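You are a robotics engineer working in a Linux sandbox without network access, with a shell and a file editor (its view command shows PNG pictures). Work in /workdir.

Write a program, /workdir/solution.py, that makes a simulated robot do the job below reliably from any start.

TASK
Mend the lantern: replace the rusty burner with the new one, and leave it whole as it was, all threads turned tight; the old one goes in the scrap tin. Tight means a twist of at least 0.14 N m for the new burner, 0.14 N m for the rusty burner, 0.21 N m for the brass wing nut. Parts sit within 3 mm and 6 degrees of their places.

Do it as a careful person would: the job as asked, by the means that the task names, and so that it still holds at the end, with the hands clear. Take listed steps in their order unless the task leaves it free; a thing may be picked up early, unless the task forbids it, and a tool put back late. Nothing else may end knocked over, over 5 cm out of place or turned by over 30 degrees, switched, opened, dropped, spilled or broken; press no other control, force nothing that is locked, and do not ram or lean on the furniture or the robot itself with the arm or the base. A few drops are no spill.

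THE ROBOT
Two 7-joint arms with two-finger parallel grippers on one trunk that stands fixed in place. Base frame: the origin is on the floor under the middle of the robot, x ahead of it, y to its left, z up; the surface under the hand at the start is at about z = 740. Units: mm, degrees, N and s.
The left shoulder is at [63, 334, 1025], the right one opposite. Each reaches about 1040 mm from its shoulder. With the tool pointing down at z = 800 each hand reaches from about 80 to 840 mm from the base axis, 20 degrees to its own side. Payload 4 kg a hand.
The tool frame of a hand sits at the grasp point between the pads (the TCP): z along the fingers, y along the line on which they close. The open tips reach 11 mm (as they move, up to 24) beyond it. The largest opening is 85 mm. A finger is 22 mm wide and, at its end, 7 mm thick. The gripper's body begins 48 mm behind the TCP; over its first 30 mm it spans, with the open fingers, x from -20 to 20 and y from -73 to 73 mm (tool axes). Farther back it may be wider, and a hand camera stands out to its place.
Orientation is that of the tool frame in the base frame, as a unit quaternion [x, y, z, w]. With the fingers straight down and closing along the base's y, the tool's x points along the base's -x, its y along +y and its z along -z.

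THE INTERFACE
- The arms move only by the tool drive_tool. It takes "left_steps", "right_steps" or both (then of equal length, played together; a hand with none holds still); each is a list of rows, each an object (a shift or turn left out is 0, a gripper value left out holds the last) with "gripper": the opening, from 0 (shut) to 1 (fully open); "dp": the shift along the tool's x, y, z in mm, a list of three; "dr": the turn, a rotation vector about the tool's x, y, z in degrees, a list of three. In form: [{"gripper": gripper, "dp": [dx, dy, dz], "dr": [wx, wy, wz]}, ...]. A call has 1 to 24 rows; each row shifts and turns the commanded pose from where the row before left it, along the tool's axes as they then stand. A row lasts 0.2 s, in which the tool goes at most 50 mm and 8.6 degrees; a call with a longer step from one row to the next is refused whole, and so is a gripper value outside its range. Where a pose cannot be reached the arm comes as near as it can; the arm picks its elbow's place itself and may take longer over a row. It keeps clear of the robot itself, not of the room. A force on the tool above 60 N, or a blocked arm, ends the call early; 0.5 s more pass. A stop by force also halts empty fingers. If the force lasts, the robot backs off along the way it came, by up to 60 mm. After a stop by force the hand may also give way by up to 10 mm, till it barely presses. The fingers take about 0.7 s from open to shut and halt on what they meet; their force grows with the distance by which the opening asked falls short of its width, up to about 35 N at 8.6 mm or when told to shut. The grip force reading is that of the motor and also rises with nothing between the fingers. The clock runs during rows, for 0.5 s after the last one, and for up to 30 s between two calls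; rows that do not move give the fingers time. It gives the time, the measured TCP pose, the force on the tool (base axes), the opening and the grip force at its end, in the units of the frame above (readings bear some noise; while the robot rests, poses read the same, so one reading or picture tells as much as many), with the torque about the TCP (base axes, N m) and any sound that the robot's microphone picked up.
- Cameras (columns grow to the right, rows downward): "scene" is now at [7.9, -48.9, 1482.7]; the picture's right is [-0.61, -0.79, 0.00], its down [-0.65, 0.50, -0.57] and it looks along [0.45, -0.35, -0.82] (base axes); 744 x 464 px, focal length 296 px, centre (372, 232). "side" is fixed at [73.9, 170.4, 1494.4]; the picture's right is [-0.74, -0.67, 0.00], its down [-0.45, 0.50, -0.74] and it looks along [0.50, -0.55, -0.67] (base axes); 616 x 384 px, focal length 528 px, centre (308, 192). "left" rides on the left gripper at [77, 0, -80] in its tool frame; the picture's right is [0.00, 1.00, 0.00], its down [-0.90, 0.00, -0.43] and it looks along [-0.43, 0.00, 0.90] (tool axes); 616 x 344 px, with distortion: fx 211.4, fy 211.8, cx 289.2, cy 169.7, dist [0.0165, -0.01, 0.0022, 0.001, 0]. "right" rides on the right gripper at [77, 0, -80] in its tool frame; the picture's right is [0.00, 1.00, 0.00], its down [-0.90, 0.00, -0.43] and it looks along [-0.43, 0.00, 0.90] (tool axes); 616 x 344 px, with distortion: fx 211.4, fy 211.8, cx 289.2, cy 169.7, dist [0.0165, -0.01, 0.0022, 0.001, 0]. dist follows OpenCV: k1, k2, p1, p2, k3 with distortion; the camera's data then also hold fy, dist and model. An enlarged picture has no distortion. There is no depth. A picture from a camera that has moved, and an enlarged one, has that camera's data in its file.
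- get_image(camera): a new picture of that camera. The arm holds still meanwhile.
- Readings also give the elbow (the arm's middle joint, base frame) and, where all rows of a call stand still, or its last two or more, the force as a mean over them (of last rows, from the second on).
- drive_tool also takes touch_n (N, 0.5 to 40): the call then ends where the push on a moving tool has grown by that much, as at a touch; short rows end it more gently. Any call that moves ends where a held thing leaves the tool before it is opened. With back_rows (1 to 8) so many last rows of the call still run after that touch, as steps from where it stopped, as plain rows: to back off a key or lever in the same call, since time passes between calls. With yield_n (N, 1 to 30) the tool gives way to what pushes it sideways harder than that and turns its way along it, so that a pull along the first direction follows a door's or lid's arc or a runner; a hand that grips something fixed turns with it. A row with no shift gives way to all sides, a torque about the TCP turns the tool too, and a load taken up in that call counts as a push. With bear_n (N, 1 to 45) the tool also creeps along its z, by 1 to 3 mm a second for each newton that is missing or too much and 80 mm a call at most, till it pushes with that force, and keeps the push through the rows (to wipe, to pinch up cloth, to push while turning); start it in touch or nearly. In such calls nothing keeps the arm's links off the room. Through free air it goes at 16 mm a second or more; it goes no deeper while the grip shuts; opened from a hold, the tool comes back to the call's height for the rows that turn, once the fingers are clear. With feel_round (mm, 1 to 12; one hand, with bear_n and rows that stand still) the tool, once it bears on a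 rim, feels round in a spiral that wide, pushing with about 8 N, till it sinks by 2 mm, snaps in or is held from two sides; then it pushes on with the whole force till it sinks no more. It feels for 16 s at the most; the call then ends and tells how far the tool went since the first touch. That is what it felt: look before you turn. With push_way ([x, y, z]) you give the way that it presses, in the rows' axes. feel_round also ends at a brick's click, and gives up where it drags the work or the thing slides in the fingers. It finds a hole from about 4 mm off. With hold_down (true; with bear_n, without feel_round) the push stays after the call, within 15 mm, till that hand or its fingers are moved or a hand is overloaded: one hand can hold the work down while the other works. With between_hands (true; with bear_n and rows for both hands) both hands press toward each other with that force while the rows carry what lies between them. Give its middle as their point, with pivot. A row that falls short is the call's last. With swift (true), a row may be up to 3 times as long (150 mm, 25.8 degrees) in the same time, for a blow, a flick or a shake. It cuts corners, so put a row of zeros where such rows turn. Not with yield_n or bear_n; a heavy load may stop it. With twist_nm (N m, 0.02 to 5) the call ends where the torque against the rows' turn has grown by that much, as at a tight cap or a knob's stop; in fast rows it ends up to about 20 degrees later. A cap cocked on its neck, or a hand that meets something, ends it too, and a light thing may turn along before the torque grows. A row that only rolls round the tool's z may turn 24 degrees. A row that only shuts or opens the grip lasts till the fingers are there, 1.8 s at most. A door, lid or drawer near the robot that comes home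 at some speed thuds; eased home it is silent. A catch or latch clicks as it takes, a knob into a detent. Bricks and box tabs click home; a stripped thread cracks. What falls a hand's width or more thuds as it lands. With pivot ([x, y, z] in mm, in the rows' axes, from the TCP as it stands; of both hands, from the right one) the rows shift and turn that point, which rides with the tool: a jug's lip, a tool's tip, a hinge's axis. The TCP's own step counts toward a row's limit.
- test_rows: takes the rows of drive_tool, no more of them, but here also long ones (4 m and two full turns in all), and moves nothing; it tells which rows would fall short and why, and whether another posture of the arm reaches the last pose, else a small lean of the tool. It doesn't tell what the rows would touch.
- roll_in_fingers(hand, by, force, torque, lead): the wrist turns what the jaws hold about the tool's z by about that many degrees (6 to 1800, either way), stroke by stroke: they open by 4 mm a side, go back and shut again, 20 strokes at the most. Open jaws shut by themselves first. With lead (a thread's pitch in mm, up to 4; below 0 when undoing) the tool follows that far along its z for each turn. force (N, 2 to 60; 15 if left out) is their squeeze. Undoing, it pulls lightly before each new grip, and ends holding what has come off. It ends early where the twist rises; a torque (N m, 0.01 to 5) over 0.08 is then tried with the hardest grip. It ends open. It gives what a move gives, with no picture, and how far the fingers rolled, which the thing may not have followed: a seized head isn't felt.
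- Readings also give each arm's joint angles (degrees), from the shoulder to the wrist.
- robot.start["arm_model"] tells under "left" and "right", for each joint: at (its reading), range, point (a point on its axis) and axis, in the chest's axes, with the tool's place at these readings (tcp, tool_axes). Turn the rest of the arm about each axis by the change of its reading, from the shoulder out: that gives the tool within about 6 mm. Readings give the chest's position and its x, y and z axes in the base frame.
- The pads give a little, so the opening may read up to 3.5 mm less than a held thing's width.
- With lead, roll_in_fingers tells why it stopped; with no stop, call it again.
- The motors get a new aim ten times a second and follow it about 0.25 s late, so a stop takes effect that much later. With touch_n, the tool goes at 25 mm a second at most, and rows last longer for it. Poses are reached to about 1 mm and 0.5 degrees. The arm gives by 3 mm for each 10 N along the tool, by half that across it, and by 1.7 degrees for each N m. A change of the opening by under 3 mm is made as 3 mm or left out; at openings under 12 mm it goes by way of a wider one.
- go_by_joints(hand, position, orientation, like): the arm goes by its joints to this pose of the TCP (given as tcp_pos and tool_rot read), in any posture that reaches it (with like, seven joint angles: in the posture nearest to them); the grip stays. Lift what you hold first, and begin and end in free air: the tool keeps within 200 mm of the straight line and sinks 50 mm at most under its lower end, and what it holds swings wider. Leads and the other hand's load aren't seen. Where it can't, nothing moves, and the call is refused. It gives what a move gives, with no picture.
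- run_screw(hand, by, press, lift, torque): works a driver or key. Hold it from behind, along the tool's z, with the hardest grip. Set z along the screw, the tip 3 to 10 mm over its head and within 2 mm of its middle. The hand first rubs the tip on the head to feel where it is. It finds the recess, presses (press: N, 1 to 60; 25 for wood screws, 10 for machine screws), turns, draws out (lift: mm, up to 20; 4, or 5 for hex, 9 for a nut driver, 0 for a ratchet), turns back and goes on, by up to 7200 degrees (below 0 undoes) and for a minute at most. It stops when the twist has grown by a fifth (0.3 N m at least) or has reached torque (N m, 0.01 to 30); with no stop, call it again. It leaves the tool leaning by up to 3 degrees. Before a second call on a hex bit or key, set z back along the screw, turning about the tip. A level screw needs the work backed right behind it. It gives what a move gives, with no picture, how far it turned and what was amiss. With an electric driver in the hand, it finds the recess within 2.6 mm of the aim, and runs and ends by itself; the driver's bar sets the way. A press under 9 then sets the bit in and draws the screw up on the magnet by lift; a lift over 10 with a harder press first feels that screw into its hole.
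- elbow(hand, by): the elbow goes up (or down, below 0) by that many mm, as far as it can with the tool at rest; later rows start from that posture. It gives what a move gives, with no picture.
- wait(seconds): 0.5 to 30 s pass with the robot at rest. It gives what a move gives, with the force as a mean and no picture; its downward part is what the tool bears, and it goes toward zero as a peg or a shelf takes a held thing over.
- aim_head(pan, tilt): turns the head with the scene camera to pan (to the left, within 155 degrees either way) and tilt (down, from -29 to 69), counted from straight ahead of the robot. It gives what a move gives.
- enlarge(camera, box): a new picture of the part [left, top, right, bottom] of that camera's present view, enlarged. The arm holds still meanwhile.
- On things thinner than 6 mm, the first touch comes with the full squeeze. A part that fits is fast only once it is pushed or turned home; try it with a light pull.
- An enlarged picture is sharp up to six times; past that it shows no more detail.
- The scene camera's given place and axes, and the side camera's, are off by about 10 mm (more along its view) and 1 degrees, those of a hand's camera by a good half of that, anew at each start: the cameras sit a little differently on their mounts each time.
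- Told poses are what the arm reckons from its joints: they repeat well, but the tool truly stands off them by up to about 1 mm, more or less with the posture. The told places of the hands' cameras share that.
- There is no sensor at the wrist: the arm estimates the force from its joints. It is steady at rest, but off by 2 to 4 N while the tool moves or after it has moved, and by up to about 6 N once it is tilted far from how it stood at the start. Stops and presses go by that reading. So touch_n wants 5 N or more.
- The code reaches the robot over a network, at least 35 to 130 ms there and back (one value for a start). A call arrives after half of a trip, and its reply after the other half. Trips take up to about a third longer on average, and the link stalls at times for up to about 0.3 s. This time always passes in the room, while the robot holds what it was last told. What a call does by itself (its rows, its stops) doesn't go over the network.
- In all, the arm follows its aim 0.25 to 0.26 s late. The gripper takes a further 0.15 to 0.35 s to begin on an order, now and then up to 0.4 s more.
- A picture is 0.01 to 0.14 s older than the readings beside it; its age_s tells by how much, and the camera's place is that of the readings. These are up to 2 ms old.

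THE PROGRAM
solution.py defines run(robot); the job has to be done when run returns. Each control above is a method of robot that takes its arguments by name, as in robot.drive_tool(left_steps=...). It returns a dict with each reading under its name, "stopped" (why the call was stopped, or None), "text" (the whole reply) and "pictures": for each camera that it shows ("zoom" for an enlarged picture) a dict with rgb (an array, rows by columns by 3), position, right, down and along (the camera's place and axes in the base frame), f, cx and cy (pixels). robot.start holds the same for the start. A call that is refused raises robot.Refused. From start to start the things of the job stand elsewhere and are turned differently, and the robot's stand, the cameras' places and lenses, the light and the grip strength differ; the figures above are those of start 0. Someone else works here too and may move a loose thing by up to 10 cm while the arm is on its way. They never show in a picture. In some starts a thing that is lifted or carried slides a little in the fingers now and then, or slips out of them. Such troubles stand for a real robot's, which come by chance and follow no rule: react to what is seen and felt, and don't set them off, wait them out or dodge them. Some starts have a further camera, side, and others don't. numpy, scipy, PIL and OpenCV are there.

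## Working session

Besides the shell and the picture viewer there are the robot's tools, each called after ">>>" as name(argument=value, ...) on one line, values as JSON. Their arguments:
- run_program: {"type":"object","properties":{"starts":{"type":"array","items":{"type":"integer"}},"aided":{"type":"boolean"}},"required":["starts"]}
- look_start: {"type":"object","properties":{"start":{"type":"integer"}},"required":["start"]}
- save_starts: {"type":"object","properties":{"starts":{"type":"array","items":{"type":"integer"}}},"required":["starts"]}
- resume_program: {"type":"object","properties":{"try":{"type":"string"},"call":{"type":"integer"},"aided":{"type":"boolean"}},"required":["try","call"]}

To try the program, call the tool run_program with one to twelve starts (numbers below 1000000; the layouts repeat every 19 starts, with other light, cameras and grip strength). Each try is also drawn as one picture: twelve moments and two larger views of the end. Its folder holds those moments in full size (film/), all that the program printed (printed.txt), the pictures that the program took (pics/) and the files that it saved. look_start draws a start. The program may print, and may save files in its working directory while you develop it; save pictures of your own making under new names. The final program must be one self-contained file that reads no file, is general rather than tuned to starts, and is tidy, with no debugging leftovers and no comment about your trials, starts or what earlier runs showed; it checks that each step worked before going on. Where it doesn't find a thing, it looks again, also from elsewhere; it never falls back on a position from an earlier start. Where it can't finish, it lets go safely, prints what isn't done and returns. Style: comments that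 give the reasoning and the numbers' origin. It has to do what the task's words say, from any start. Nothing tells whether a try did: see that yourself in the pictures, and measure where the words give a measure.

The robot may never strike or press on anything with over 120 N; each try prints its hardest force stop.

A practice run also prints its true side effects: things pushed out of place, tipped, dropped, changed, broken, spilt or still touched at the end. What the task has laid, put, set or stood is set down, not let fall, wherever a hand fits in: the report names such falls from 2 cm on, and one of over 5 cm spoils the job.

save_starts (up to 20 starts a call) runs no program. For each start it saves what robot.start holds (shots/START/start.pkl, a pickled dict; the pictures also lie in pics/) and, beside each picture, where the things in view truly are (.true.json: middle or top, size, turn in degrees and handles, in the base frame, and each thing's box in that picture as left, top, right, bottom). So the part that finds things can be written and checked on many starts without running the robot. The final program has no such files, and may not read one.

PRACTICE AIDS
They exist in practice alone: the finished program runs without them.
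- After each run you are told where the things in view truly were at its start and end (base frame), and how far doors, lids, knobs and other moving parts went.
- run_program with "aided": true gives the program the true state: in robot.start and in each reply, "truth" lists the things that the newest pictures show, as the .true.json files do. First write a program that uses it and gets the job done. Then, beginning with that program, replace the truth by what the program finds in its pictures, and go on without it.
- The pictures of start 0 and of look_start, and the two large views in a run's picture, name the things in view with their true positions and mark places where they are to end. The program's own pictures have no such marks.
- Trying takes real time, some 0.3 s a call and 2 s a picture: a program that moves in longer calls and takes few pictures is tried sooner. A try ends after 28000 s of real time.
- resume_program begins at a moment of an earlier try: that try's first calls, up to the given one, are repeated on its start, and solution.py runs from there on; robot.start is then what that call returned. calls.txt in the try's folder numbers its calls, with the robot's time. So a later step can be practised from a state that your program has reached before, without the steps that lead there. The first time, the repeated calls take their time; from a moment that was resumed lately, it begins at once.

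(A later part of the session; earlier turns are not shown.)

```bash
cd /workdir; cat src/d_job.py
```

```text
# ---------------------------------------------------------------- the job

@dataclass(frozen=True)
class Part:
    """Sizes in mm, heights from the part's own foot; measured in pictures and by the grip."""
    label: str
    shape: str
    radius: float
    height: float
    grip: float               # the TCP's height when it is gripped from above
    width: float              # what the shut grip then reads
    opening: float
    seat: tuple               # its foot in the lantern's axes: x along the posts, z from the bench
    spot: tuple               # where it is best parked, from the lantern's place of work


PARTS = {
    "near nut": Part("near wing nut", "nut", 16, 20, 26.5, 13.4, 23, (-60, 0, 146), (-165, 30)),
    "far nut": Part("far wing nut", "nut", 16, 20, 26.5, 13.4, 23, (60, 0, 146), (-165, -80)),
    "hood": Part("hood", "hood", 31, 74, 49, 36.7, 55, (0, 0, 136), (-150, -440)),
    "globe": Part("globe", "globe", 28, 82, 85, 42.3, 58, (0, 0, 61), (-70, -170)),
    "cup": Part("globe cup", "cup", 27, 13, 24, 53.5, 66, (0, 0, 59), (-160, -310)),
    "rusty": Part("rusty burner", "rusty", 17, 38, 33, 33.8, 42, (0, 0, 43), (-160, -200)),
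    "new": Part("new burner", "burner", 17, 38, 29, 33.8, 42, (0, 0, 43), (-160, -200)),
    "lantern": Part("lantern", "lantern", 72, 210, 187, 36.7, 62, (0, 0, 0), (0, 0)),
}
NUTS = ("near nut", "far nut")

WORK_PLACE = np.array([540.0, -140.0])   # both arms reach it with the elbows well bent
WORK_HEADING = -15.0                     # the posts' line there: the wrist's strokes stay in its range
HOLD_BEARING = 100.0                     # the left hand comes from its own side, between the posts
MARGIN = 15.0                            # kept round things in travel; the arm's lag cuts corners by less


def outline(name):
    """A thing as upright cylinders: x, y, radius and top, in its own axes."""
    if name == "lantern":
        return [(0, 0, 72, 30), (0, 0, 55, 40), (60, 0, 8, 159), (-60, 0, 8, 159)]
    if name == "hood":
        return [(0, 0, 31, 26), (0, 0, 19, 41), (0, 0, 15, 74)] + [(x, 0, 16, 10) for x in (-60, -40, 40, 60)]
    if name == "tin":
        return [(x, y, 24, 35) for x in (-48, -16, 16, 48) for y in (-33, 0, 33)]
    return [(0, 0, PARTS[name].radius, PARTS[name].height)]


def placed(cylinders, pose):
    cylinders = np.array(cylinders, float)
    tops = apply(pose, cylinders[:, [0, 1, 3]])
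    return np.column_stack([tops[:, :2], cylinders[:, 2], tops[:, 2]])


def underside(name):
    """Points round a carried thing's foot, in its own axes."""
    return np.array([(x + r * math.cos(a), y + r * math.sin(a), 0) for x, y, r, _ in outline(name)
                     for a in np.linspace(0, 2 * math.pi, int(6 + r / 3), endpoint=False)])


def gaps(points, cylinders):
    """Level and upright gaps between each point and each cylinder."""
    level = np.hypot(points[:, None, 0] - cylinders[:, 0], points[:, None, 1] - cylinders[:, 1]) - cylinders[:, 2]
    return level, points[:, None, 2] - cylinders[:, 3]


class Job:
    def __init__(self, robot):
        self.link = Link(robot)
        self.left, self.right = Hand(self.link, "left"), Hand(self.link, "right")
        self.eye = Eye(self)
        self.at = {}                      # poses of the things that stand on the bench
        self.fitted = {name: frame(PARTS[name].seat) for name in PARTS if name not in ("new", "lantern")}
        self.load, self.in_hand = None, None          # the part in the right hand, and its pose in the tool's axes
        self.hold = None                  # the left hand's pose while it holds the lantern down
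        self.work = WORK_PLACE

    # ------------------------------------------------------------ where things are

    def pose_of(self, name):
        return self.at["lantern"] @ self.fitted[name] if name in self.fitted else self.at[name]

    def seat_of(self, name):
        return self.at["lantern"] @ frame(PARTS[name].seat)

    def obstacles(self, but=None):
        skip = {but, self.load}
        names = [name for name in self.at if name not in skip]
        if "lantern" in names:
            names += [name for name in self.fitted if name not in skip]
        found = [placed(outline(name), self.pose_of(name)) for name in names]
        if self.hold is not None:         # the upper side of the leaning left hand, from its tips to its wrist
            found.append(placed([(-11, 0, 12, 14), (-14, 0, 22, -12), (-16, 0, 35, -36), (-54, 0, 45, -85),
                                 (-54, 0, 55, -125), (-55, 0, 55, -200), (-70, 0, 70, -300)], self.hold))
        return np.vstack(found) if found else np.zeros((0, 4))

    # ------------------------------------------------------------ moving about

    def body(self, opening):
        points = hand_points(opening)
        return np.vstack([points, apply(self.in_hand, underside(self.load))]) if self.load else points

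    def route(self, corners, goal, spin, step, body, obstacles):
        """Poses along the corners to above the goal, lifted no more than the things on the way ask for."""
        start = self.right.aim
        corners = np.array([start[:2, 3], *corners, goal[:2, 3]])
        run = np.concatenate([[0], np.cumsum(np.linalg.norm(np.diff(corners, axis=0), axis=1) + 1e-6)])
        count = max(math.ceil(run[-1] / step), len(line(start, goal, 1e9, spin)))
        poses, needs = [], []
        for share in np.linspace(0, 1, count + 1):
            pose = blend(start, goal, share, spin)
            pose[:2, 3] = [np.interp(share * run[-1], run, corners[:, i]) for i in (0, 1)]
            if self.load:                 # a load goes low, so that it can't fall far
                pose[2, 3] = min(start[2, 3], goal[2, 3])
            level, above = gaps(apply(pose, body), obstacles)
            poses.append(pose)
            needs.append(pose[2, 3] + np.max(MARGIN - above[level < MARGIN], initial=0))
        needs = np.array([max(needs[max(i - 1, 0):i + 2]) for i in range(len(needs))])
        needs[0], needs[-1] = max(needs[0], start[2, 3]), max(needs[-1], goal[2, 3])
        heights = np.minimum(np.maximum.accumulate(needs), np.maximum.accumulate(needs[::-1])[::-1])
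        for pose, height in zip(poses, heights):
            pose[2, 3] = height
        above = heights - min(start[2, 3], goal[2, 3])
        return run[-1] * (1 + above.mean() / 60) + 3 * above.max(), poses

    def travel(self, goal, opening=None):
        """Takes the right hand to a pose in free air, round or over what stands in the way."""
        hand = self.right
        spin, step = hand.spin_to(goal), 25.0 if self.load else 40.0
        body, obstacles = self.body(max(opening or 0, hand.width)), self.obstacles()
        ways = [[]]
        if self.load and apart(hand.aim, goal) > 40:
            middle = self.at["lantern"][:2, 3]
            ways += [[middle + r * toward(WORK_HEADING + a)] for r in (130, 220) for a in range(0, 360, 30)]
            ways = [way for way in ways if not way or self.eye.room(way[0]) > 40]
        poses = min((self.route(way, goal, spin, step, body, obstacles) for way in ways), key=lambda r: r[0])[1]
        steps, last = [], hand.aim
        for pose in poses + [goal]:
            if not np.allclose(pose, last, atol=1e-3):
                steps += line(last, pose, step + 5, turn=8.4)
                last = pose
        stopped = hand.play(steps or [None], opening)
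        if stopped and length(hand.read("wrist_force")) > 20:
            hand.rise(30)
            raise Trouble("the hand met something on its way")
        hand.arrive(goal)

    def strain(self, tool, opening, but=None):
        """How poor a low pose is for the right hand: infinite out of reach, large close to things."""
        if not (self.right.reaches(tool) and self.right.reaches(shifted(tool, dz=55))):
            return math.inf
        points = apply(tool, hand_points(opening))
        clear = np.min(np.maximum(*gaps(points, self.obstacles(but))), initial=99)
        unknown = np.mean([self.eye.room(point) < 10 for point in points[points[:, 2] < BENCH + 250][::3]])
        return 20 * max(0, 18 - clear) + 300 * unknown + abs(wrap(heading_of(tool) - WORK_HEADING)) / 6

    def grip_on(self, name, pose, bearing, lean=0.0):
        """The tool's pose for a part standing at `pose`; a leaning hand turns about the pads' lower end."""
        part = PARTS[name]
        pad = tip_depth(part.width) - 4
        point = pose[:3, 3] + UP * (part.grip - pad + abs(lean) / 6)
        return pointing_down(point, bearing, lean) @ frame((0, 0, -pad))

    def choose_grip(self, name, goal=None):
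        """Bearing and lean for taking a part off the bench. The hand leans out only to reach far things."""
        pose, part = self.at[name], PARTS[name]
        turns = (0, 180) if part.shape in ("nut", "hood") else range(0, 360, 15)

        def cost(choice):
            tool = self.grip_on(name, pose, *choice)
            then = 0 if goal is None else self.strain(goal @ between(pose, tool), part.opening, name)
            return self.strain(tool, part.opening + 8, name) + then + 6 * abs(choice[1])

        best = min(((heading_of(pose) + turn, lean) for turn in turns for lean in (0, 8, -8, 16, -16, 25, -25)),
                   key=cost)
        if cost(best) == math.inf:
            raise Trouble(f"the {part.label} is out of reach")
        return best

    def above(self, name, tool):
        """The pose over a grip, with the tips 10 mm clear of the part's top."""
        part = PARTS[name]
        return shifted(tool, dz=part.height - part.grip + tip_depth(part.opening) + 10)

    def close_on(self, name, tool):
        """From above a part: down round it and shut. Tells whether the grip reads as it should."""
        hand, part = self.right, PARTS[name]
        hand.move(self.above(name, tool), 15)
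        blocked = hand.move(tool, 5, touch_n=10)
        if not blocked and abs(hand.shut() - part.width) < 2.5:
            return True
        hand.open(part.opening)
        hand.move(self.above(name, tool), 10)
        return False

    def take(self, name, pose):
        self.load, self.in_hand = name, between(self.right.pose, pose)
        self.right.holding = True

    def let_go(self, opening):
        self.load = None
        self.right.open(opening)

    # ------------------------------------------------------------ parts on the bench

    def pick_up(self, name, goal=None):
        """Grips a part on the bench. The last look is from just above it, since it may be moved meanwhile."""
        part = PARTS[name]
        for _ in range(6):
            bearing, lean = self.choose_grip(name, goal)
            before = self.at[name]
            self.travel(self.above(name, self.grip_on(name, before, bearing, lean)), part.opening + 8)
            self.at[name] = pose = self.find(name)
            turned = wrap(heading_of(pose) - heading_of(before), 180) if part.shape in ("nut", "hood") else 0
            if apart(pose, before) > 12 or abs(turned) > 15:
                continue
            if self.close_on(name, self.grip_on(name, pose, bearing + turned, lean)):
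                self.take(name, pose)
                return
        raise Trouble(f"could not grip the {part.label}")

    def find(self, name):
        pose = self.eye.on_bench(name)
        if pose is None or tilt_of(pose) > 10:
            raise Trouble(f"the {PARTS[name].label} is not to be found")
        return pose

    def spot_for(self, name):
        """The free place nearest to the part's wish, with room for the open hand all round."""
        part = PARTS[name]
        need = 95 if name == "hood" else 65
        things = self.obstacles(but=name)
        things = np.vstack([things, (*self.work, 90, 0)])
        spots = np.array([(x, y, 0) for x in range(300, 660, 10) for y in range(-720, 60, 10)], float)
        free = np.minimum(gaps(spots, things)[0].min(axis=1) - 12, [self.eye.room(spot) for spot in spots])
        reach = np.linalg.norm(spots[:, :2] - self.right.shoulder[:2], axis=1)
        cost = np.linalg.norm(spots[:, :2] - self.work - part.spot, axis=1) + 20 * np.maximum(0, need - free)
        cost += 1000 * ((reach < 290) | (reach > 620) | (spots[:, 1] > self.work[1] + 50))
        return spots[np.argmin(cost), :2]

    def set_down(self, goal, free_heading=True, opening=None):
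        """Carries the load to `goal`, lowers it till it touches and lets go. Returns the pose it was left in."""
        hand, name = self.right, self.load
        part = PARTS[name]
        tools = [spun(goal, turn) @ np.linalg.inv(self.in_hand) for turn in (range(0, 360, 15) if free_heading else [0])]
        tool = min(tools, key=lambda pose: self.strain(pose, part.opening + 8, "tin" if name == "rusty" else None))
        self.travel(shifted(tool, dz=8))
        if not hand.move(shifted(tool, dz=-6), 2, touch_n=6):
            raise Trouble(f"the {part.label} does not come to rest")
        left_at = hand.pose @ self.in_hand
        self.let_go(opening or part.opening + 8)
        self.at[name] = upright(left_at[:2, 3], heading_of(left_at), goal[2, 3])
        hand.move(self.above(name, hand.aim), 15)
        self.at[name] = self.find(name)

    def park(self, name):
        self.set_down(upright(self.spot_for(name), WORK_HEADING))

    def carry_lantern(self, goal):
        """Moves the whole lantern by its cap, a few mm over the bench."""
        self.pick_up("lantern", goal)
        self.right.rise(8, 3)
        self.set_down(goal, free_heading=False)

    # ------------------------------------------------------------ getting ready

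    def survey(self):
        self.left.unfold(pointing_down((430, 260, 1080), HOLD_BEARING))
        self.at.update(self.eye.survey())
        self.eye.calibrate()

    def choose_work_place(self):
        """Free bench for the tank and, to its left, for the low camera of the hand that holds it."""
        tin = placed(outline("tin"), self.at["tin"])

        def cost(place):
            points = np.array([(*(place + r * toward(HOLD_BEARING)), 0) for r in (0, 100, 160, 220)])
            free = np.minimum(gaps(points, tin)[0].min(axis=1), [self.eye.room(point) for point in points])
            return length(place - WORK_PLACE) + 10 * np.maximum(0, (115, 50, 50, 50) - free).sum()

        self.work = min((WORK_PLACE + (x, y) for x in range(-80, 41, 10) for y in range(-120, 121, 10)), key=cost)

    def hold_down(self):
        """The shut left fingers press on the tank's flat top, so that the threads can't turn the lantern.

        They lean in at 30 degrees with the camera underneath, which leaves the room between the posts to the
        right hand. They touch 48 mm from the middle: farther out the top is a steep bevel.
        """
        hand = self.left
        tip = np.append(self.at["lantern"][:2, 3] + 48 * toward(HOLD_BEARING), BENCH + 38)
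        press = pointing_down(tip, HOLD_BEARING, -60) @ frame((-11, 0, -24))
        outside = shifted(press, *(80 * toward(HOLD_BEARING)), 70)
        hand.move(shifted(outside, dz=110), opening=0)
        hand.lift_elbow()
        hand.move(outside, 25)
        hand.arrive(outside)
        hand.move(shifted(press, dz=12), 20)
        touched = hand.move(shifted(press, dz=-8), 2, touch_n=6)
        if not touched or abs(hand.pose[2, 3] - press[2, 3]) > 6:
            hand.move(outside, 20)
            raise Trouble("the left hand does not find the tank's top")
        self.hold = hand.pose
        how = dict(bear_n=32, hold_down=True, push_way=(-UP @ press[:3, :3]).round(3).tolist())
        idle = np.array(hand.read("wrist_force"))
        hand.play([None] * 5, **how)
        for _ in range(2):                # the arm gives unevenly and would shove the tank sideways: ease that off
            drag = (hand.read("wrist_force") - idle)[:2]
            if length(drag) > 4:
                hand.play([shifted(hand.aim, *(0.35 * drag)), None, None], **how)

    def release_hold(self):
        """The press has taken the commanded pose about 20 mm below the tool, so the lift is longer by that."""
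        hand = self.left
        hand.rise(35, 5)
        hand.move(shifted(hand.aim, *(90 * toward(HOLD_BEARING)), 90), 25)
        hand.move(pointing_down((430, 260, 1080), HOLD_BEARING))
        hand.lift_elbow()
        self.hold = None

    # ------------------------------------------------------------ threads

    def over_lantern(self, name, bearing):
        """Goes above a fitted part and measures it and the lantern afresh."""
        self.travel(self.above(name, self.grip_on(name, self.pose_of(name), bearing)), PARTS[name].opening)
        self.eye.on_lantern(name)

    def stroke_back(self, name, angle, lift):
        """Lets go, swings the wrist back and grips again; `lift` takes the fingers over a nut's wings."""
        hand, part = self.right, PARTS[name]
        high = shifted(hand.aim, dz=lift)
        swing = hand.rolls(high, angle)
        steps = [high, None, *swing, None, *line(swing[-1], shifted(swing[-1], dz=-lift), 10)] if lift else swing
        hand.holding = False
        hand.play([part.opening, *steps, None, 0.0])
        return abs(hand.width - part.width) < 2.5

    def comes_free(self):
        """A light pull: a thread that still holds stops it within 3 mm."""
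        hand = self.right
        start = hand.aim
        if hand.rise(8, 2, touch_n=8):
            hand.move(start, 3)
            return False
        return True

    def undo_nut(self, name):
        hand = self.right
        line_of_posts = heading_of(self.at["lantern"])
        self.over_lantern(name, line_of_posts)
        pose = self.pose_of(name)
        bearing = line_of_posts - 30 + wrap(heading_of(pose) - line_of_posts + 30, 180)
        axis = self.seat_of(name)
        tool = self.grip_on(name, axis, bearing)
        hand.roll(hand.spin_to(tool))
        if not self.close_on(name, tool):
            raise Trouble("no grip on the nut")
        turned, angle = 0.0, line_of_posts + 150 - bearing
        while turned < 3400:
            hand.roll(angle, 0.8 * angle / 360)
            turned += angle
            if turned > 2100 and self.comes_free():
                break
            angle = 180
            if not self.stroke_back(name, -180, 20):
                raise Trouble("lost the grip on the nut")
        else:
            raise Trouble("the nut does not come off")
        del self.fitted[name]
        self.take(name, upright(hand.pose[:2, 3], heading_of(hand.pose), hand.pose[2, 3] - PARTS[name].grip))
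        hand.rise(14, 7)

    def undo_burner(self):
        hand, name = self.right, "rusty"
        line_of_posts = heading_of(self.at["lantern"])
        self.over_lantern(name, line_of_posts - 35)
        tool = self.grip_on(name, self.seat_of(name), line_of_posts - 35)
        hand.move(self.above(name, tool), 15)
        if hand.move(tool, 5, touch_n=10):
            raise Trouble("no room round the burner")
        self.stroke_back(name, -20, 0)
        turned = 0.0
        while turned < 2400:
            hand.roll(110, 2 * 110 / 360 if turned < 950 else 0, 12 if turned == 0 else 23)
            turned += 110
            if turned > 800 and self.comes_free():
                break
            if not self.stroke_back(name, -110, 0):
                raise Trouble("lost the grip on the burner")
        else:
            raise Trouble("the rusty burner does not come off")
        del self.fitted[name]
        self.take(name, upright(hand.pose[:2, 3], heading_of(hand.pose), hand.pose[2, 3] - PARTS[name].grip))
        hand.rise(8, 4)
        hand.roll(-55)

    def twist(self):
        return self.right.read("wrist_torque")[2]

    def tighten_burner(self):
        hand, name = self.right, "new"
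        self.fitted[name] = frame(PARTS[name].seat)
        self.load = None
        lowest = self.seat_of(name)[2, 3] + 33
        firm, turned = 0, 0.0
        while firm < 2:
            if turned > 1800:
                raise Trouble("the new burner does not get tight")
            start = hand.aim
            drop = min(2 * 105 / 360, max(0, start[2, 3] - lowest))
            hand.roll(-105, -drop, 23 if turned < 700 else 12, twist_nm=0.5)
            done = wrap(heading_of(start) - heading_of(hand.aim))
            turned += done
            held = self.twist()
            hand.open(PARTS[name].opening)
            firm += abs(held - self.twist()) > 0.2
            self.eye.note("burner twist", turned, held, self.twist())
            if firm < 2:
                self.stroke_back(name, done, 0)
        hand.roll(wrap(heading_of(self.at["lantern"]) - 35 - heading_of(hand.aim)))
        hand.move(self.above(name, hand.aim), 15)

    def tighten_nut(self, name):
        hand = self.right
        self.fitted[name] = frame(PARTS[name].seat)
        self.load = None
        turned = 0.0
        while True:
            if turned > 3400:
                raise Trouble("the nut does not get tight")
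            start = hand.aim
            stopped = hand.roll(-180, -0.4 if turned < 2200 else 0, 23 if turned < 1900 else 10, twist_nm=0.45)
            turned += (heading_of(start) - heading_of(hand.aim) + 90) % 360 - 90
            if stopped:
                held = self.twist()
                hand.open(20)
                self.eye.note("nut twist", turned, held, self.twist())
                break
            if not self.stroke_back(name, 180, 20):
                raise Trouble("lost the grip on the nut")
        hand.move(self.above(name, hand.aim), 15)

    # ------------------------------------------------------------ loose parts on the lantern

    def lift_off(self, name):
        hand = self.right
        bearing = heading_of(self.at["lantern"]) - (0 if name == "hood" else 30)
        self.over_lantern(name, bearing)
        pose = self.pose_of(name)
        if not self.close_on(name, self.grip_on(name, pose, heading_of(pose) if name == "hood" else bearing)):
            raise Trouble(f"no grip on the {PARTS[name].label}")
        del self.fitted[name]
        self.take(name, pose)
        if name == "globe":
            base = hand.aim
            for _ in range(4):
                hand.play([shifted(base, dz=z) @ frame((0, y, 0)) for y, z in
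                           ((0, 3), (6, 3), (6, 5), (-6, 5), (-6, 7), (6, 7), (6, 9), (0, 9))])
                if self.eye.cup_stays():
                    break
            else:
                raise Trouble("the cup clings to the globe")
            hand.rise(21, 5)
        else:
            hand.rise(30, 4)

    def put_on(self, name, bearing, hover, stop, slack):
        """Lowers the load onto its seat. `hover` and `stop` are its foot's heights over the seat."""
        hand = self.right
        for attempt in range(5):
            seat = self.seat_of(name)
            if name == "globe":
                seat[:2, 3] = self.pose_of("cup")[:2, 3]
            turn = bearing - heading_of(seat @ np.linalg.inv(self.in_hand))
            seat = spun(seat, 180 * round(wrap(turn) / 180) if name == "hood" else turn)
            if attempt == 0:
                self.travel(shifted(seat @ np.linalg.inv(self.in_hand), dz=hover + 12))
            self.in_hand = self.eye.in_hand(name)
            tool = seat @ np.linalg.inv(self.in_hand)
            hand.move(shifted(tool, dz=hover), 3)
            hand.aim = shifted(hand.aim, *(hand.pose[:2, 3] - hand.aim[:2, 3]) * (apart(hand.pose, hand.aim) > 0.7))
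            hand.play([shifted(tool, dz=hover - 2)] + line(shifted(tool, dz=hover - 2), shifted(tool, dz=stop - 5), 2),
                      touch_n=6)
            height = hand.pose[2, 3] - tool[2, 3] - stop
            self.eye.note("put on", name, height)
            if height > slack and PARTS[name].shape == "nut":
                hand.play([None] * 3, bear_n=8, feel_round=3)
                height = hand.pose[2, 3] - tool[2, 3] - stop
                self.eye.note("felt", name, height)
            if abs(height) < slack:
                return
            hand.move(shifted(tool, dz=hover + 12), 4)
        raise Trouble(f"the {PARTS[name].label} does not go on")

    def refit(self, name, hover):
        self.pick_up(name)
        self.right.rise(8, 4)
        del self.at[name]
        self.put_on(name, heading_of(self.at["lantern"]) - (0 if name == "hood" else 30), hover, 0, 2.5)
        self.let_go(PARTS[name].opening)
        self.fitted[name] = frame(PARTS[name].seat)
        self.right.move(self.above(name, self.right.aim), 10)
        self.eye.on_lantern(name)

    # ------------------------------------------------------------ the whole job

    def mend(self):
        self.survey()
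        self.choose_work_place()
        self.pick_up("new")
        self.right.rise(8, 4)
        self.park("new")
        home = self.at["lantern"]
        self.carry_lantern(upright(self.work, WORK_HEADING))
        self.hold_down()
        for name in NUTS:
            self.right.lift_elbow()
            self.undo_nut(name)
            self.park(name)
        self.right.lift_elbow()
        for name in ("hood", "globe", "cup"):
            self.lift_off(name)
            self.park(name)
        self.undo_burner()
        tin = self.at["tin"]
        self.set_down(shifted(tin, dz=4), opening=46)
        self.right.lift_elbow()
        self.pick_up("new")
        self.right.rise(8, 4)
        del self.at["new"]
        self.put_on("new", heading_of(self.at["lantern"]) + 50, 16, 5, 2.2)
        self.tighten_burner()
        self.eye.on_lantern("new")
        self.right.lift_elbow()
        self.refit("cup", 28)
        self.refit("globe", 26)
        self.refit("hood", 22)
        for name in NUTS:
            self.pick_up(name)
            self.right.rise(8, 4)
            del self.at[name]
            self.put_on(name, heading_of(self.at["lantern"]) + 150, 21, 5, 2.5)
            self.tighten_nut(name)
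            self.right.lift_elbow()
            self.eye.on_lantern(name)
        self.right.rise(70)
        self.release_hold()
        self.carry_lantern(home)
        self.right.move(pointing_down((400, -350, 1080), heading_of(self.right.aim)))


def run(robot):
    Job(robot).mend()
```

```bash
cd /workdir; cat dev/eye_aid.py dev/log.py dev/mk.py dev/mont.py dev/tools.py
```

```text
import pickle
MOUNT = frame((77, 0.2, -80), (0, -25.52, 0)) @ frame(turn=(0, 0, 90))
NAMES = {"nut": "wing nut", "hood": "lantern hood", "globe": "glass globe", "cup": "globe cup", "rusty": "rusty burner",
         "burner": "new burner", "lantern": "lantern tank"}


class Eye:
    def __init__(self, job):
        self.job = job
        self.link = job.link
        self.known = {}

    def note(self, *a):
        LOG.write('   # ' + ' '.join('%.2f' % x if isinstance(x, float) else str(x) for x in a) + '\n')

    def room(self, p):
        return min(p[0] - 280, 760 - p[0], p[1] + 720, 240 - p[1])

    def shoot(self, tag, pose=None, radius=0, height=0):
        hand = self.job.right
        box = [0, 0, 616, 344]
        if pose is not None:
            pts = apply(pose, [(*(radius * toward(a)), z) for a in range(0, 360, 30) for z in (0, height)])
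            c = apply(np.linalg.inv(hand.pose @ MOUNT), pts)
            uv = 211.4 * c[:, :2] / np.maximum(c[:, 2:], 20) + (289.2, 169.7)
            lo, hi = np.clip(uv.min(0) - 14, 0, (600, 330)), np.clip(uv.max(0) + 14, 16, (616, 344))
            box = [int(lo[0]), int(lo[1]), int(hi[0]), int(hi[1])]
        reply = self.link.call("enlarge", camera="right", box=box)
        self.truth = reply["truth"]
        return reply

    def true(self, shape, near=None):
        c = [t for t in self.truth if NAMES[shape] in t["name"] and "centre" in t]
        if not c:
            return None
        if near is not None:
            c.sort(key=lambda t: length(np.array(t["centre"][:2]) - near[:2, 3]))
        t = c[0]
        yaw = t["yaw"]
        if near is not None:
            yaw = heading_of(near) + wrap(yaw - heading_of(near), 180)
        return upright(t["centre"], yaw, t["foot_top_z"][0]) @ frame(turn=(t["tilt"] * (t["tilt"] > 9), 0, 0))

    def survey(self):
        hand = self.job.right
        first = 135 if hand.read("joint angles")[6] > 0 else -135
        spot = pointing_down((480, -170, 1100), 0)
        spot = spun(spot, hand.outward(spot) + first)
        hand.unfold(spot)
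        found = {}
        for i in range(4):
            if i:
                hand.roll(-first * 2 / 3)
            self.shoot("survey")
            for name, shape in (("lantern", "lantern"), ("new", "burner")):
                if self.true(shape) is not None:
                    found[name] = self.true(shape)
            for t in self.truth:
                if t["name"] == "scrap tin" and "top" in t:
                    found["tin"] = upright(t["top"], t["yaw"])
        found["lantern"] = spun(found["lantern"], -180 * round((heading_of(found["lantern"]) - WORK_HEADING) / 180))
        return found

    def calibrate(self):
        hand, lantern = self.job.right, self.job.at["lantern"]
        out = lantern[:2, 3] - hand.shoulder[:2]
        middle = hand.shoulder[:2] + out * min(1, 615 / length(out))
        first = 135 if hand.read("joint angles")[6] > 0 else -135
        hand.lift_elbow()
        for i in range(4):
            spot = pointing_down((*(middle + (-1) ** i * 25 * toward(azimuth(out) + 90)), 1000), azimuth(out) + first * (1 - 2 * i / 3))
            if i:
                hand.roll(-first * 2 / 3)
            hand.move(spot, spin=hand.spin_to(spot))
            hand.arrive(spot)
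            self.shoot("calibrate", lantern, 80, 190)
        hand.lift_elbow()

    def on_bench(self, name):
        part = PARTS[name]
        near = self.job.at[name]
        self.shoot("bench", near, 75 if name == "hood" else part.radius + 10, part.height)
        pose = self.true(part.shape, near)
        if pose is None or apart(pose, near) > 12 or tilt_of(pose) > 10:
            self.shoot("search")
            pose = self.true(part.shape, near)
            self.note("MOVED", name, near[:3, 3].round(0), None if pose is None else (pose[:3, 3].round(0), round(tilt_of(pose))))
        return pose

    def on_lantern(self, name):
        job, part = self.job, PARTS[name]
        self.shoot("lantern", job.at["lantern"], 75, 150)
        job.at["lantern"] = self.true("lantern", job.at["lantern"])
        self.shoot("fitted", job.pose_of(name), 75 if name == "hood" else part.radius + 3, part.height)
        job.fitted[name] = between(job.at["lantern"], self.true(part.shape, job.pose_of(name)))

    def in_hand(self, name):
        job, part = self.job, PARTS[name]
        pose = job.right.pose @ job.in_hand
        self.shoot("hand", shifted(pose, dz=-25), 75 if name == "hood" else part.radius + 3, part.height + 25)
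        now = between(job.right.pose, self.true(part.shape, pose))
        if part.shape != "hood":
            now[:3, :3] = job.in_hand[:3, :3]
        now[1, 3] = 0
        self.note("in hand", name, now[:3, 3].round(1), job.in_hand[:3, 3].round(1))
        return now

    def cup_stays(self):
        self.shoot("cup", self.job.seat_of("cup"), 32, 60)
        z = self.true("cup")[2, 3]
        self.note("cup", z)
        return z < 801


import pickle, traceback, sys
LOG = open('log.txt', 'w')
SHOTS = []
_count = [0]
_call = Link.call
JOB = [None]


def _f(v, n=1):
    return ' '.join('%.*f' % (n, x) for x in v)


def _logged(self, name, **k):
    reply = _call(self, name, **k)
    _count[0] += 1
    f = sys._getframe(1)
    where = []
    while f is not None:
        if f.f_code.co_name not in ('play', 'move', 'rise', 'roll', 'mend', 'run', '_run', '<module>', '<lambda>') and 'self' in f.f_locals:
            where.append(f.f_code.co_name)
        f = f.f_back
    where = '/'.join(reversed(where[:3]))
    o, job = self.last, JOB[0]
    truth = [t for t in reply.get('truth', []) if 'centre' in t]
    if name in ('enlarge', 'get_image'):
        pic = list(reply['pictures'].values())[0]
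        SHOTS.append(dict(call=_count[0], where=where, args=k, cam={a: b for a, b in pic.items() if a != 'rgb'}, truth=reply.get('truth'),
                          last={a: b for a, b in o.items() if a.startswith(('left', 'right', 't'))and a not in ('text', 'truth')},
                          at={a: b.copy() for a, b in job.at.items()}, fitted={a: b.copy() for a, b in job.fitted.items()},
                          load=job.load, in_hand=job.in_hand, hold=job.hold, mount=getattr(job.eye, 'mount', None),
                          name=next((g.f_locals['name'] for g in [sys._getframe(i) for i in range(1, 5)] if isinstance(g.f_locals.get('name'), str) and g.f_locals['name'] in list(PARTS) + ['tin']), None)))
        LOG.write('%d %s PIC\n' % (_count[0], where))
        return reply
    h = 'left' if 'left_steps' in k or k.get('hand') == 'left' else 'right'
    T = frame(o[h + '_tcp_pos'], Rotation.from_quat(o[h + '_tool_rot']).as_rotvec(degrees=True))
    near = sorted(truth, key=lambda t: length(np.subtract(t['centre'], T[:3, 3] - (0, 0, 25))))[:1] + [t for t in truth if 'tank' in t['name']]
    extra = [l[:110] for l in reply['text'].split('\n') if l and not l.startswith(('left', 'right', 'chest', 'head', 't:'))]
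    LOG.write('%d t%.0f %s %s%s [%s] b%.0f F[%s] Tz%.2f w%.1f J%.0f,%.0f e%.0f %s %s\n' % (
        _count[0], o['t'], where, h[0].upper(), len(k.get(h + '_steps', [])) or name, _f(T[:3, 3]), heading_of(T), _f(o[h + '_wrist_force'], 0), o[h + '_wrist_torque'][2],
        o[h + '_width'], o[h + '_joint angles'][2], o[h + '_joint angles'][6], o[h + '_elbow'][2],
        ' '.join('|%s %s y%g t%g' % (t['name'].split()[-1], _f(t['centre'], 0), t['yaw'], t['tilt']) for t in near), extra or ''))
    return reply


Link.call = _logged
_init = Job.__init__


def _init_logged(self, robot):
    _init(self, robot)
    JOB[0] = self


Job.__init__ = _init_logged
_run = run


def run(robot):
    try:
        _run(robot)
    except Exception as e:
        LOG.write(traceback.format_exc())
        print('EXC', repr(e)[:200], 'at call', _count[0])
    finally:
        LOG.close()
        pickle.dump(SHOTS, open('shots.pkl', 'wb'))
"""mk.py aid|real|final [try call codefile]"""
import sys,pickle,base64
mode=sys.argv[1]
R=lambda f:open('/workdir/'+f).read()
import glob
eye=R('dev/eye_aid.py') if mode=='aid' else ''.join(open(f).read() for f in sorted(glob.glob('/workdir/src/c_*.py')))
head=R('src/0_head.py') if glob.glob('/workdir/src/0_head.py') else ''
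s=head+R('src/a_geometry.py')+R('src/b_hand.py')+eye+R('src/d_job.py')
if len(sys.argv)>2:
    shots=[d for d in pickle.load(open('/workdir/'+sys.argv[2]+'/shots.pkl','rb')) if d['call']<=int(sys.argv[3])]
    d=shots[-1]; st={k:d.get(k) for k in ('at','fitted','load','in_hand','hold','mount','more')}
    s+='''

import pickle, base64
def run(robot):
    st = pickle.loads(base64.b64decode(%r))
    self = Job(robot)
    self.at, self.fitted, self.load, self.in_hand, self.hold = st['at'], st['fitted'], st['load'], st['in_hand'], st['hold']
    if st['mount'] is not None: self.eye.mount = st['mount']
    for k, v in (st['more'] or {}).items(): setattr(self.eye if k.startswith('eye.') else self, k.split('.')[-1], v)
    self.right.holding = self.load is not None
    _count[0] = %d
    hand = self.right
''' % (base64.b64encode(pickle.dumps(st)).decode(),int(sys.argv[3]))+''.join('    '+l+'\n' for l in open(sys.argv[4]).read().split('\n'))
if mode!='final': s+=R('dev/log.py')
open('/workdir/solution.py','w').write(s)
compile(s,'solution.py','exec')
import sys,cv2,numpy as np,os
out=sys.argv[1]; cols=int(sys.argv[2]); W=int(sys.argv[3]); fs=sys.argv[4:]
ims=[]
for f in fs:
    im=cv2.imread(f); h=int(im.shape[0]*W/im.shape[1]); im=cv2.resize(im,(W,h),interpolation=cv2.INTER_CUBIC if W>im.shape[1] else cv2.INTER_AREA)
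    cv2.putText(im,os.path.basename(f)[:-4],(3,14),0,0.5,(0,255,255),1); ims.append(im)
rows=[]
for i in range(0,len(ims),cols):
    r=ims[i:i+cols]; H=max(x.shape[0] for x in r)
    r=[np.pad(x,((0,H-x.shape[0]),(0,0),(0,0))) for x in r]
    r=np.hstack(r); rows.append(np.pad(r,((0,0),(0,cols*W-r.shape[1]),(0,0))))
cv2.imwrite(out,np.vstack(rows))
import sys,json,cv2,numpy as np
sys.path.insert(0,'/workdir/dev')
from base import *
def load(f):
    j=json.load(open(f[:-4]+'.json')); p={k:(np.array(v,float) if isinstance(v,list) else v) for k,v in j.items()}
    p['rgb']=cv2.imread(f)[...,::-1].copy(); return p
def rect(pic,O,U,V,ur,vr,S=8,step=5):
    uu,vv=np.meshgrid(np.arange(ur[0],ur[1],1/S),np.arange(vr[1],vr[0],-1/S))
    P=np.array(O,float)+uu[...,None]*np.array(U)+vv[...,None]*np.array(V)
    uv=project(pic,P).astype(np.float32)
    im=cv2.remap(pic['rgb'][...,::-1].copy(),uv[...,0],uv[...,1],cv2.INTER_CUBIC)
    g=im.copy()
    for u in range(int(np.ceil(ur[0]/step))*step,int(ur[1]),step):
        x=int(round((u-ur[0])*S)); cv2.line(g,(x,0),(x,9999),(0,255,0),1)
        if u%(2*step)==0: cv2.putText(im,str(u),(x+2,12),0,0.45,(0,255,255),1); cv2.putText(g,str(u),(x+2,12),0,0.45,(0,255,255),1)
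    for v in range(int(np.ceil(vr[0]/step))*step,int(vr[1]),step):
        y=int(round((vr[1]-v)*S)); cv2.line(g,(0,y),(9999,y),(0,255,0),1)
        if v%(2*step)==0: cv2.putText(im,str(v),(0,y-2),0,0.45,(0,255,255),1); cv2.putText(g,str(v),(0,y-2),0,0.45,(0,255,255),1)
    return cv2.addWeighted(im,0.65,g,0.35,0)
```

```bash
cd /workdir; ls runs/034_start3 runs/034_start3/pics | head -40; cat runs/034_start3/printed.txt; grep -n "tighten_burner\|burner twist" runs/034_start3/log.txt | cut -c1-260
```

```text
runs/034_start3:
calls.txt
film
film.png
log.txt
pics
printed.txt
shots.pkl
solution.py

runs/034_start3/pics:
000_left.json
000_left.png
000_right.json
000_right.png
000_scene.json
000_scene.png
000_side.json
000_side.png
004_zoom.json
004_zoom.png
007_zoom.json
007_zoom.png
009_zoom.json
009_zoom.png
011_zoom.json
011_zoom.png
015_zoom.json
015_zoom.png
018_zoom.json
018_zoom.png
022_zoom.json
022_zoom.png
025_zoom.json
025_zoom.png
031_zoom.json
031_zoom.png
042_zoom.json
042_zoom.png
045_zoom.json
230:225 t506 tighten_burner R5 [542.3 -143.8 816.0] b-70 F[3 1 -0] Tz0.08 w33.6 J50,-57 e1291 |burner 543 -144 806 y154 t0 |tank 543 -144 820 y-15 t0 
231:226 t507 tighten_burner/open R1 [541.5 -144.6 816.4] b-70 F[0 0 0] Tz-0.08 w42.3 J49,-56 e1292 |burner 543 -144 806 y155 t0 |tank 543 -144 820 y-15 t0 
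232:   # burner twist 105.00 0.08 -0.08
233:227 t511 tighten_burner/stroke_back R8 [542.0 -145.0 816.1] b35 F[3 -2 0] Tz-0.05 w33.9 J-30,-8 e1318 |burner 543 -144 806 y155 t0 |tank 543 -144 820 y-15 t0 
234:228 t513 tighten_burner R5 [542.3 -143.7 815.5] b-70 F[4 -1 1] Tz-0.12 w33.9 J49,-57 e1292 |burner 543 -144 806 y50 t0 |tank 543 -144 820 y-15 t0 
235:229 t514 tighten_burner/open R1 [541.5 -144.6 816.0] b-70 F[0 -1 1] Tz-0.10 w42.0 J49,-57 e1293 |burner 543 -144 806 y50 t0 |tank 543 -144 820 y-15 t0 
236:   # burner twist 210.00 -0.12 -0.10
237:230 t518 tighten_burner/stroke_back R8 [541.9 -144.9 816.5] b35 F[0 -2 3] Tz-0.09 w33.6 J-30,-8 e1318 |burner 543 -144 806 y49 t0 |tank 543 -144 820 y-15 t0 
238:231 t520 tighten_burner R5 [542.2 -144.0 816.2] b-70 F[3 1 0] Tz-0.17 w33.6 J49,-57 e1291 |burner 543 -144 805 y-56 t0 |tank 543 -144 820 y-15 t0 
239:232 t521 tighten_burner/open R1 [541.3 -143.7 816.4] b-70 F[1 -0 0] Tz-0.15 w42.3 J49,-57 e1292 |burner 543 -144 805 y-56 t0 |tank 543 -144 820 y-15 t0 
240:   # burner twist 315.00 -0.17 -0.15
241:233 t525 tighten_burner/stroke_back R8 [541.3 -145.0 816.8] b35 F[-1 -2 3] Tz-0.13 w33.9 J-30,-8 e1319 |burner 543 -144 805 y-56 t0 |tank 543 -144 820 y-15 t0 
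242:234 t527 tighten_burner R5 [542.3 -143.2 816.4] b-70 F[3 1 1] Tz-0.13 w33.9 J49,-57 e1292 |burner 543 -144 805 y-161 t0 |tank 543 -144 820 y-15 t0 
243:235 t528 tighten_burner/open R1 [541.4 -144.0 815.9] b-70 F[1 0 1] Tz-0.02 w42.9 J49,-57 e1292 |burner 543 -144 805 y-161 t0 |tank 543 -144 820 y-15 t0 
244:   # burner twist 420.00 -0.13 -0.02
245:236 t531 tighten_burner/stroke_back R8 [542.1 -144.7 815.8] b35 F[2 1 2] Tz-0.07 w33.6 J-30,-8 e1318 |burner 543 -144 805 y-161 t0 |tank 543 -144 820 y-15 t0 
246:237 t533 tighten_burner R5 [542.2 -144.0 815.7] b-70 F[1 0 2] Tz0.00 w33.6 J49,-57 e1292 |burner 543 -144 804 y95 t0 |tank 543 -144 820 y-15 t0 
247:238 t534 tighten_burner/open R1 [541.6 -144.7 816.0] b-70 F[-0 0 2] Tz-0.01 w42.3 J49,-56 e1293 |burner 543 -144 804 y95 t0 |tank 543 -144 820 y-15 t0 
248:   # burner twist 525.00 0.00 -0.01
249:239 t538 tighten_burner/stroke_back R8 [541.8 -145.0 816.5] b35 F[1 -1 2] Tz-0.02 w33.9 J-30,-8 e1318 |burner 543 -144 804 y95 t0 |tank 543 -144 820 y-15 t0 
250:240 t539 tighten_burner R5 [542.4 -143.9 816.1] b-70 F[2 -0 1] Tz-0.01 w33.9 J49,-56 e1291 |burner 543 -144 803 y-10 t0 |tank 543 -144 820 y-15 t0 
251:241 t540 tighten_burner/open R1 [541.2 -144.3 816.4] b-70 F[-0 0 2] Tz-0.10 w42.9 J50,-57 e1291 |burner 543 -144 803 y-10 t0 |tank 543 -144 820 y-15 t0 
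252:   # burner twist 630.00 -0.01 -0.10
253:242 t544 tighten_burner/stroke_back R8 [541.6 -144.9 815.9] b35 F[-1 -4 0] Tz0.00 w33.9 J-31,-8 e1317 |burner 543 -144 803 y-10 t0 |tank 543 -144 820 y-15 t0 
254:243 t546 tighten_burner R5 [542.2 -143.6 815.3] b-70 F[2 1 1] Tz-0.12 w33.9 J49,-57 e1292 |burner 543 -144 803 y-115 t0 |tank 543 -144 820 y-15 t0 
255:244 t547 tighten_burner/open R1 [541.4 -144.5 815.9] b-70 F[-0 0 1] Tz-0.12 w42.3 J49,-57 e1293 |burner 543 -144 803 y-115 t0 |tank 543 -144 820 y-15 t0 
256:   # burner twist 735.00 -0.12 -0.12
257:245 t551 tighten_burner/stroke_back R8 [541.9 -144.9 815.9] b35 F[0 -3 0] Tz-0.14 w33.9 J-30,-8 e1317 |burner 543 -144 803 y-115 t0 |tank 543 -144 820 y-15 t0 
258:246 t553 tighten_burner R9 [542.3 -143.9 815.3] b-70 F[4 1 1] Tz-0.03 w33.9 J-2,-93 e1336 |burner 543 -144 802 y140 t0 |tank 543 -144 820 y-15 t0 
259:247 t554 tighten_burner/open R1 [541.6 -144.6 816.5] b-70 F[-0 0 1] Tz-0.09 w42.9 J-2,-93 e1337 |burner 543 -144 802 y139 t0 |tank 543 -144 820 y-15 t0 
260:   # burner twist 840.00 -0.03 -0.09
261:248 t557 tighten_burner/stroke_back R8 [542.1 -144.9 816.9] b35 F[2 -0 1] Tz-0.05 w33.6 J-60,-27 e1253 |burner 543 -144 802 y139 t0 |tank 543 -144 820 y-15 t0 
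262:249 t559 tighten_burner R9 [540.6 -143.8 815.8] b-30 F[-2 0 1] Tz-0.22 w33.9 J-46,-84 e1289 |burner 543 -144 802 y91 t0 |tank 543 -144 820 y-15 t0 ['stopped in row 7 (right hand): the torque grew by the amount asked; the commanded pose is now the measured 
263:250 t560 tighten_burner/open R1 [541.2 -143.9 816.3] b-30 F[-1 -1 1] Tz0.00 w42.9 J-46,-84 e1290 |burner 543 -144 802 y91 t0 |tank 543 -144 820 y-15 t0 
264:   # burner twist 905.14 -0.22 0.00
265:251 t564 tighten_burner/stroke_back R6 [541.3 -145.1 815.8] b35 F[0 -3 0] Tz-0.12 w33.9 J-66,-30 e1229 |burner 543 -144 802 y91 t0 |tank 543 -144 820 y-15 t0 
266:252 t566 tighten_burner R9 [541.1 -144.6 815.4] b-0 F[2 -0 1] Tz-0.30 w33.9 J-60,-62 e1252 |burner 543 -144 802 y88 t0 |tank 543 -144 820 y-15 t0 ['stopped in row 5 (right hand): the torque grew by the amount asked; the commanded pose is now the measured o
267:253 t567 tighten_burner/open R1 [540.7 -144.5 815.5] b0 F[0 1 0] Tz-0.19 w42.9 J-60,-62 e1253 |burner 543 -144 802 y88 t0 |tank 543 -144 820 y-15 t0 
268:   # burner twist 940.14 -0.30 -0.19
269:254 t570 tighten_burner/stroke_back R5 [541.3 -144.8 815.6] b35 F[2 -2 0] Tz-0.09 w33.6 J-73,-33 e1200 |burner 542 -144 802 y88 t0 |tank 543 -144 820 y-15 t0 
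270:255 t571 tighten_burner R9 [540.0 -144.4 814.9] b1 F[0 -1 1] Tz-0.20 w33.1 J-68,-65 e1223 |burner 542 -144 802 y80 t0 |tank 542 -144 820 y-15 t0 ['stopped in row 4 (right hand): the torque grew by the amount asked; the commanded pose is now the measured on
271:256 t572 tighten_burner/open R1 [540.2 -144.4 814.8] b1 F[-0 -0 1] Tz-0.10 w42.3 J-67,-65 e1223 |burner 542 -144 802 y80 t0 |tank 542 -144 820 y-15 t0 
272:   # burner twist 974.16 -0.20 -0.10
273:257 t574 tighten_burner/stroke_back R5 [540.7 -145.4 815.3] b35 F[-0 -2 1] Tz-0.19 w33.9 J-74,-34 e1195 |burner 543 -144 802 y80 t0 |tank 542 -144 820 y-15 t0 
274:258 t575 tighten_burner R9 [541.1 -145.0 815.1] b28 F[-1 -3 0] Tz-0.32 w33.9 J-73,-40 e1200 |burner 542 -144 802 y91 t0 |tank 542 -144 820 y-15 t0 ['stopped in row 2 (right hand): the torque grew by the amount asked; the commanded pose is now the measured 
275:259 t576 tighten_burner/open R1 [541.1 -144.1 815.0] b28 F[0 -1 0] Tz-0.18 w42.9 J-73,-40 e1200 |burner 542 -144 802 y91 t0 |tank 542 -144 820 y-15 t0 
276:   # burner twist 980.97 -0.32 -0.18
277:260 t579 tighten_burner/stroke_back R4 [541.4 -144.5 815.4] b35 F[1 -1 1] Tz-0.07 w33.9 J-74,-33 e1198 |burner 542 -144 802 y91 t0 |tank 542 -144 820 y-15 t0 
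278:261 t581 tighten_burner R9 [541.1 -144.2 815.3] b-0 F[-1 -1 1] Tz-0.28 w33.9 J-69,-67 e1217 |burner 542 -144 802 y88 t0 |tank 542 -144 820 y-15 t0 ['stopped in row 5 (right hand): the torque grew by the amount asked; the commanded pose is now the measured 
279:262 t582 tighten_burner/open R1 [541.6 -144.4 815.3] b0 F[-0 -1 1] Tz0.02 w42.9 J-69,-66 e1217 |burner 542 -144 802 y88 t0 |tank 542 -144 820 y-15 t0 
280:   # burner twist 1015.97 -0.28 0.02
281:263 t583 tighten_burner R3 [541.4 -144.9 815.0] b-50 F[0 -1 -1] Tz-0.11 w42.9 J-32,-95 e1314 |burner 542 -144 802 y88 t0 |tank 542 -144 820 y-15 t0 
282:264 t584 tighten_burner R3 [541.3 -144.5 856.7] b-50 F[1 -0 0] Tz-0.18 w42.9 J-34,-93 e1332 |tank 542 -144 820 y-15 t0 |tank 542 -144 820 y-15 t0 
```

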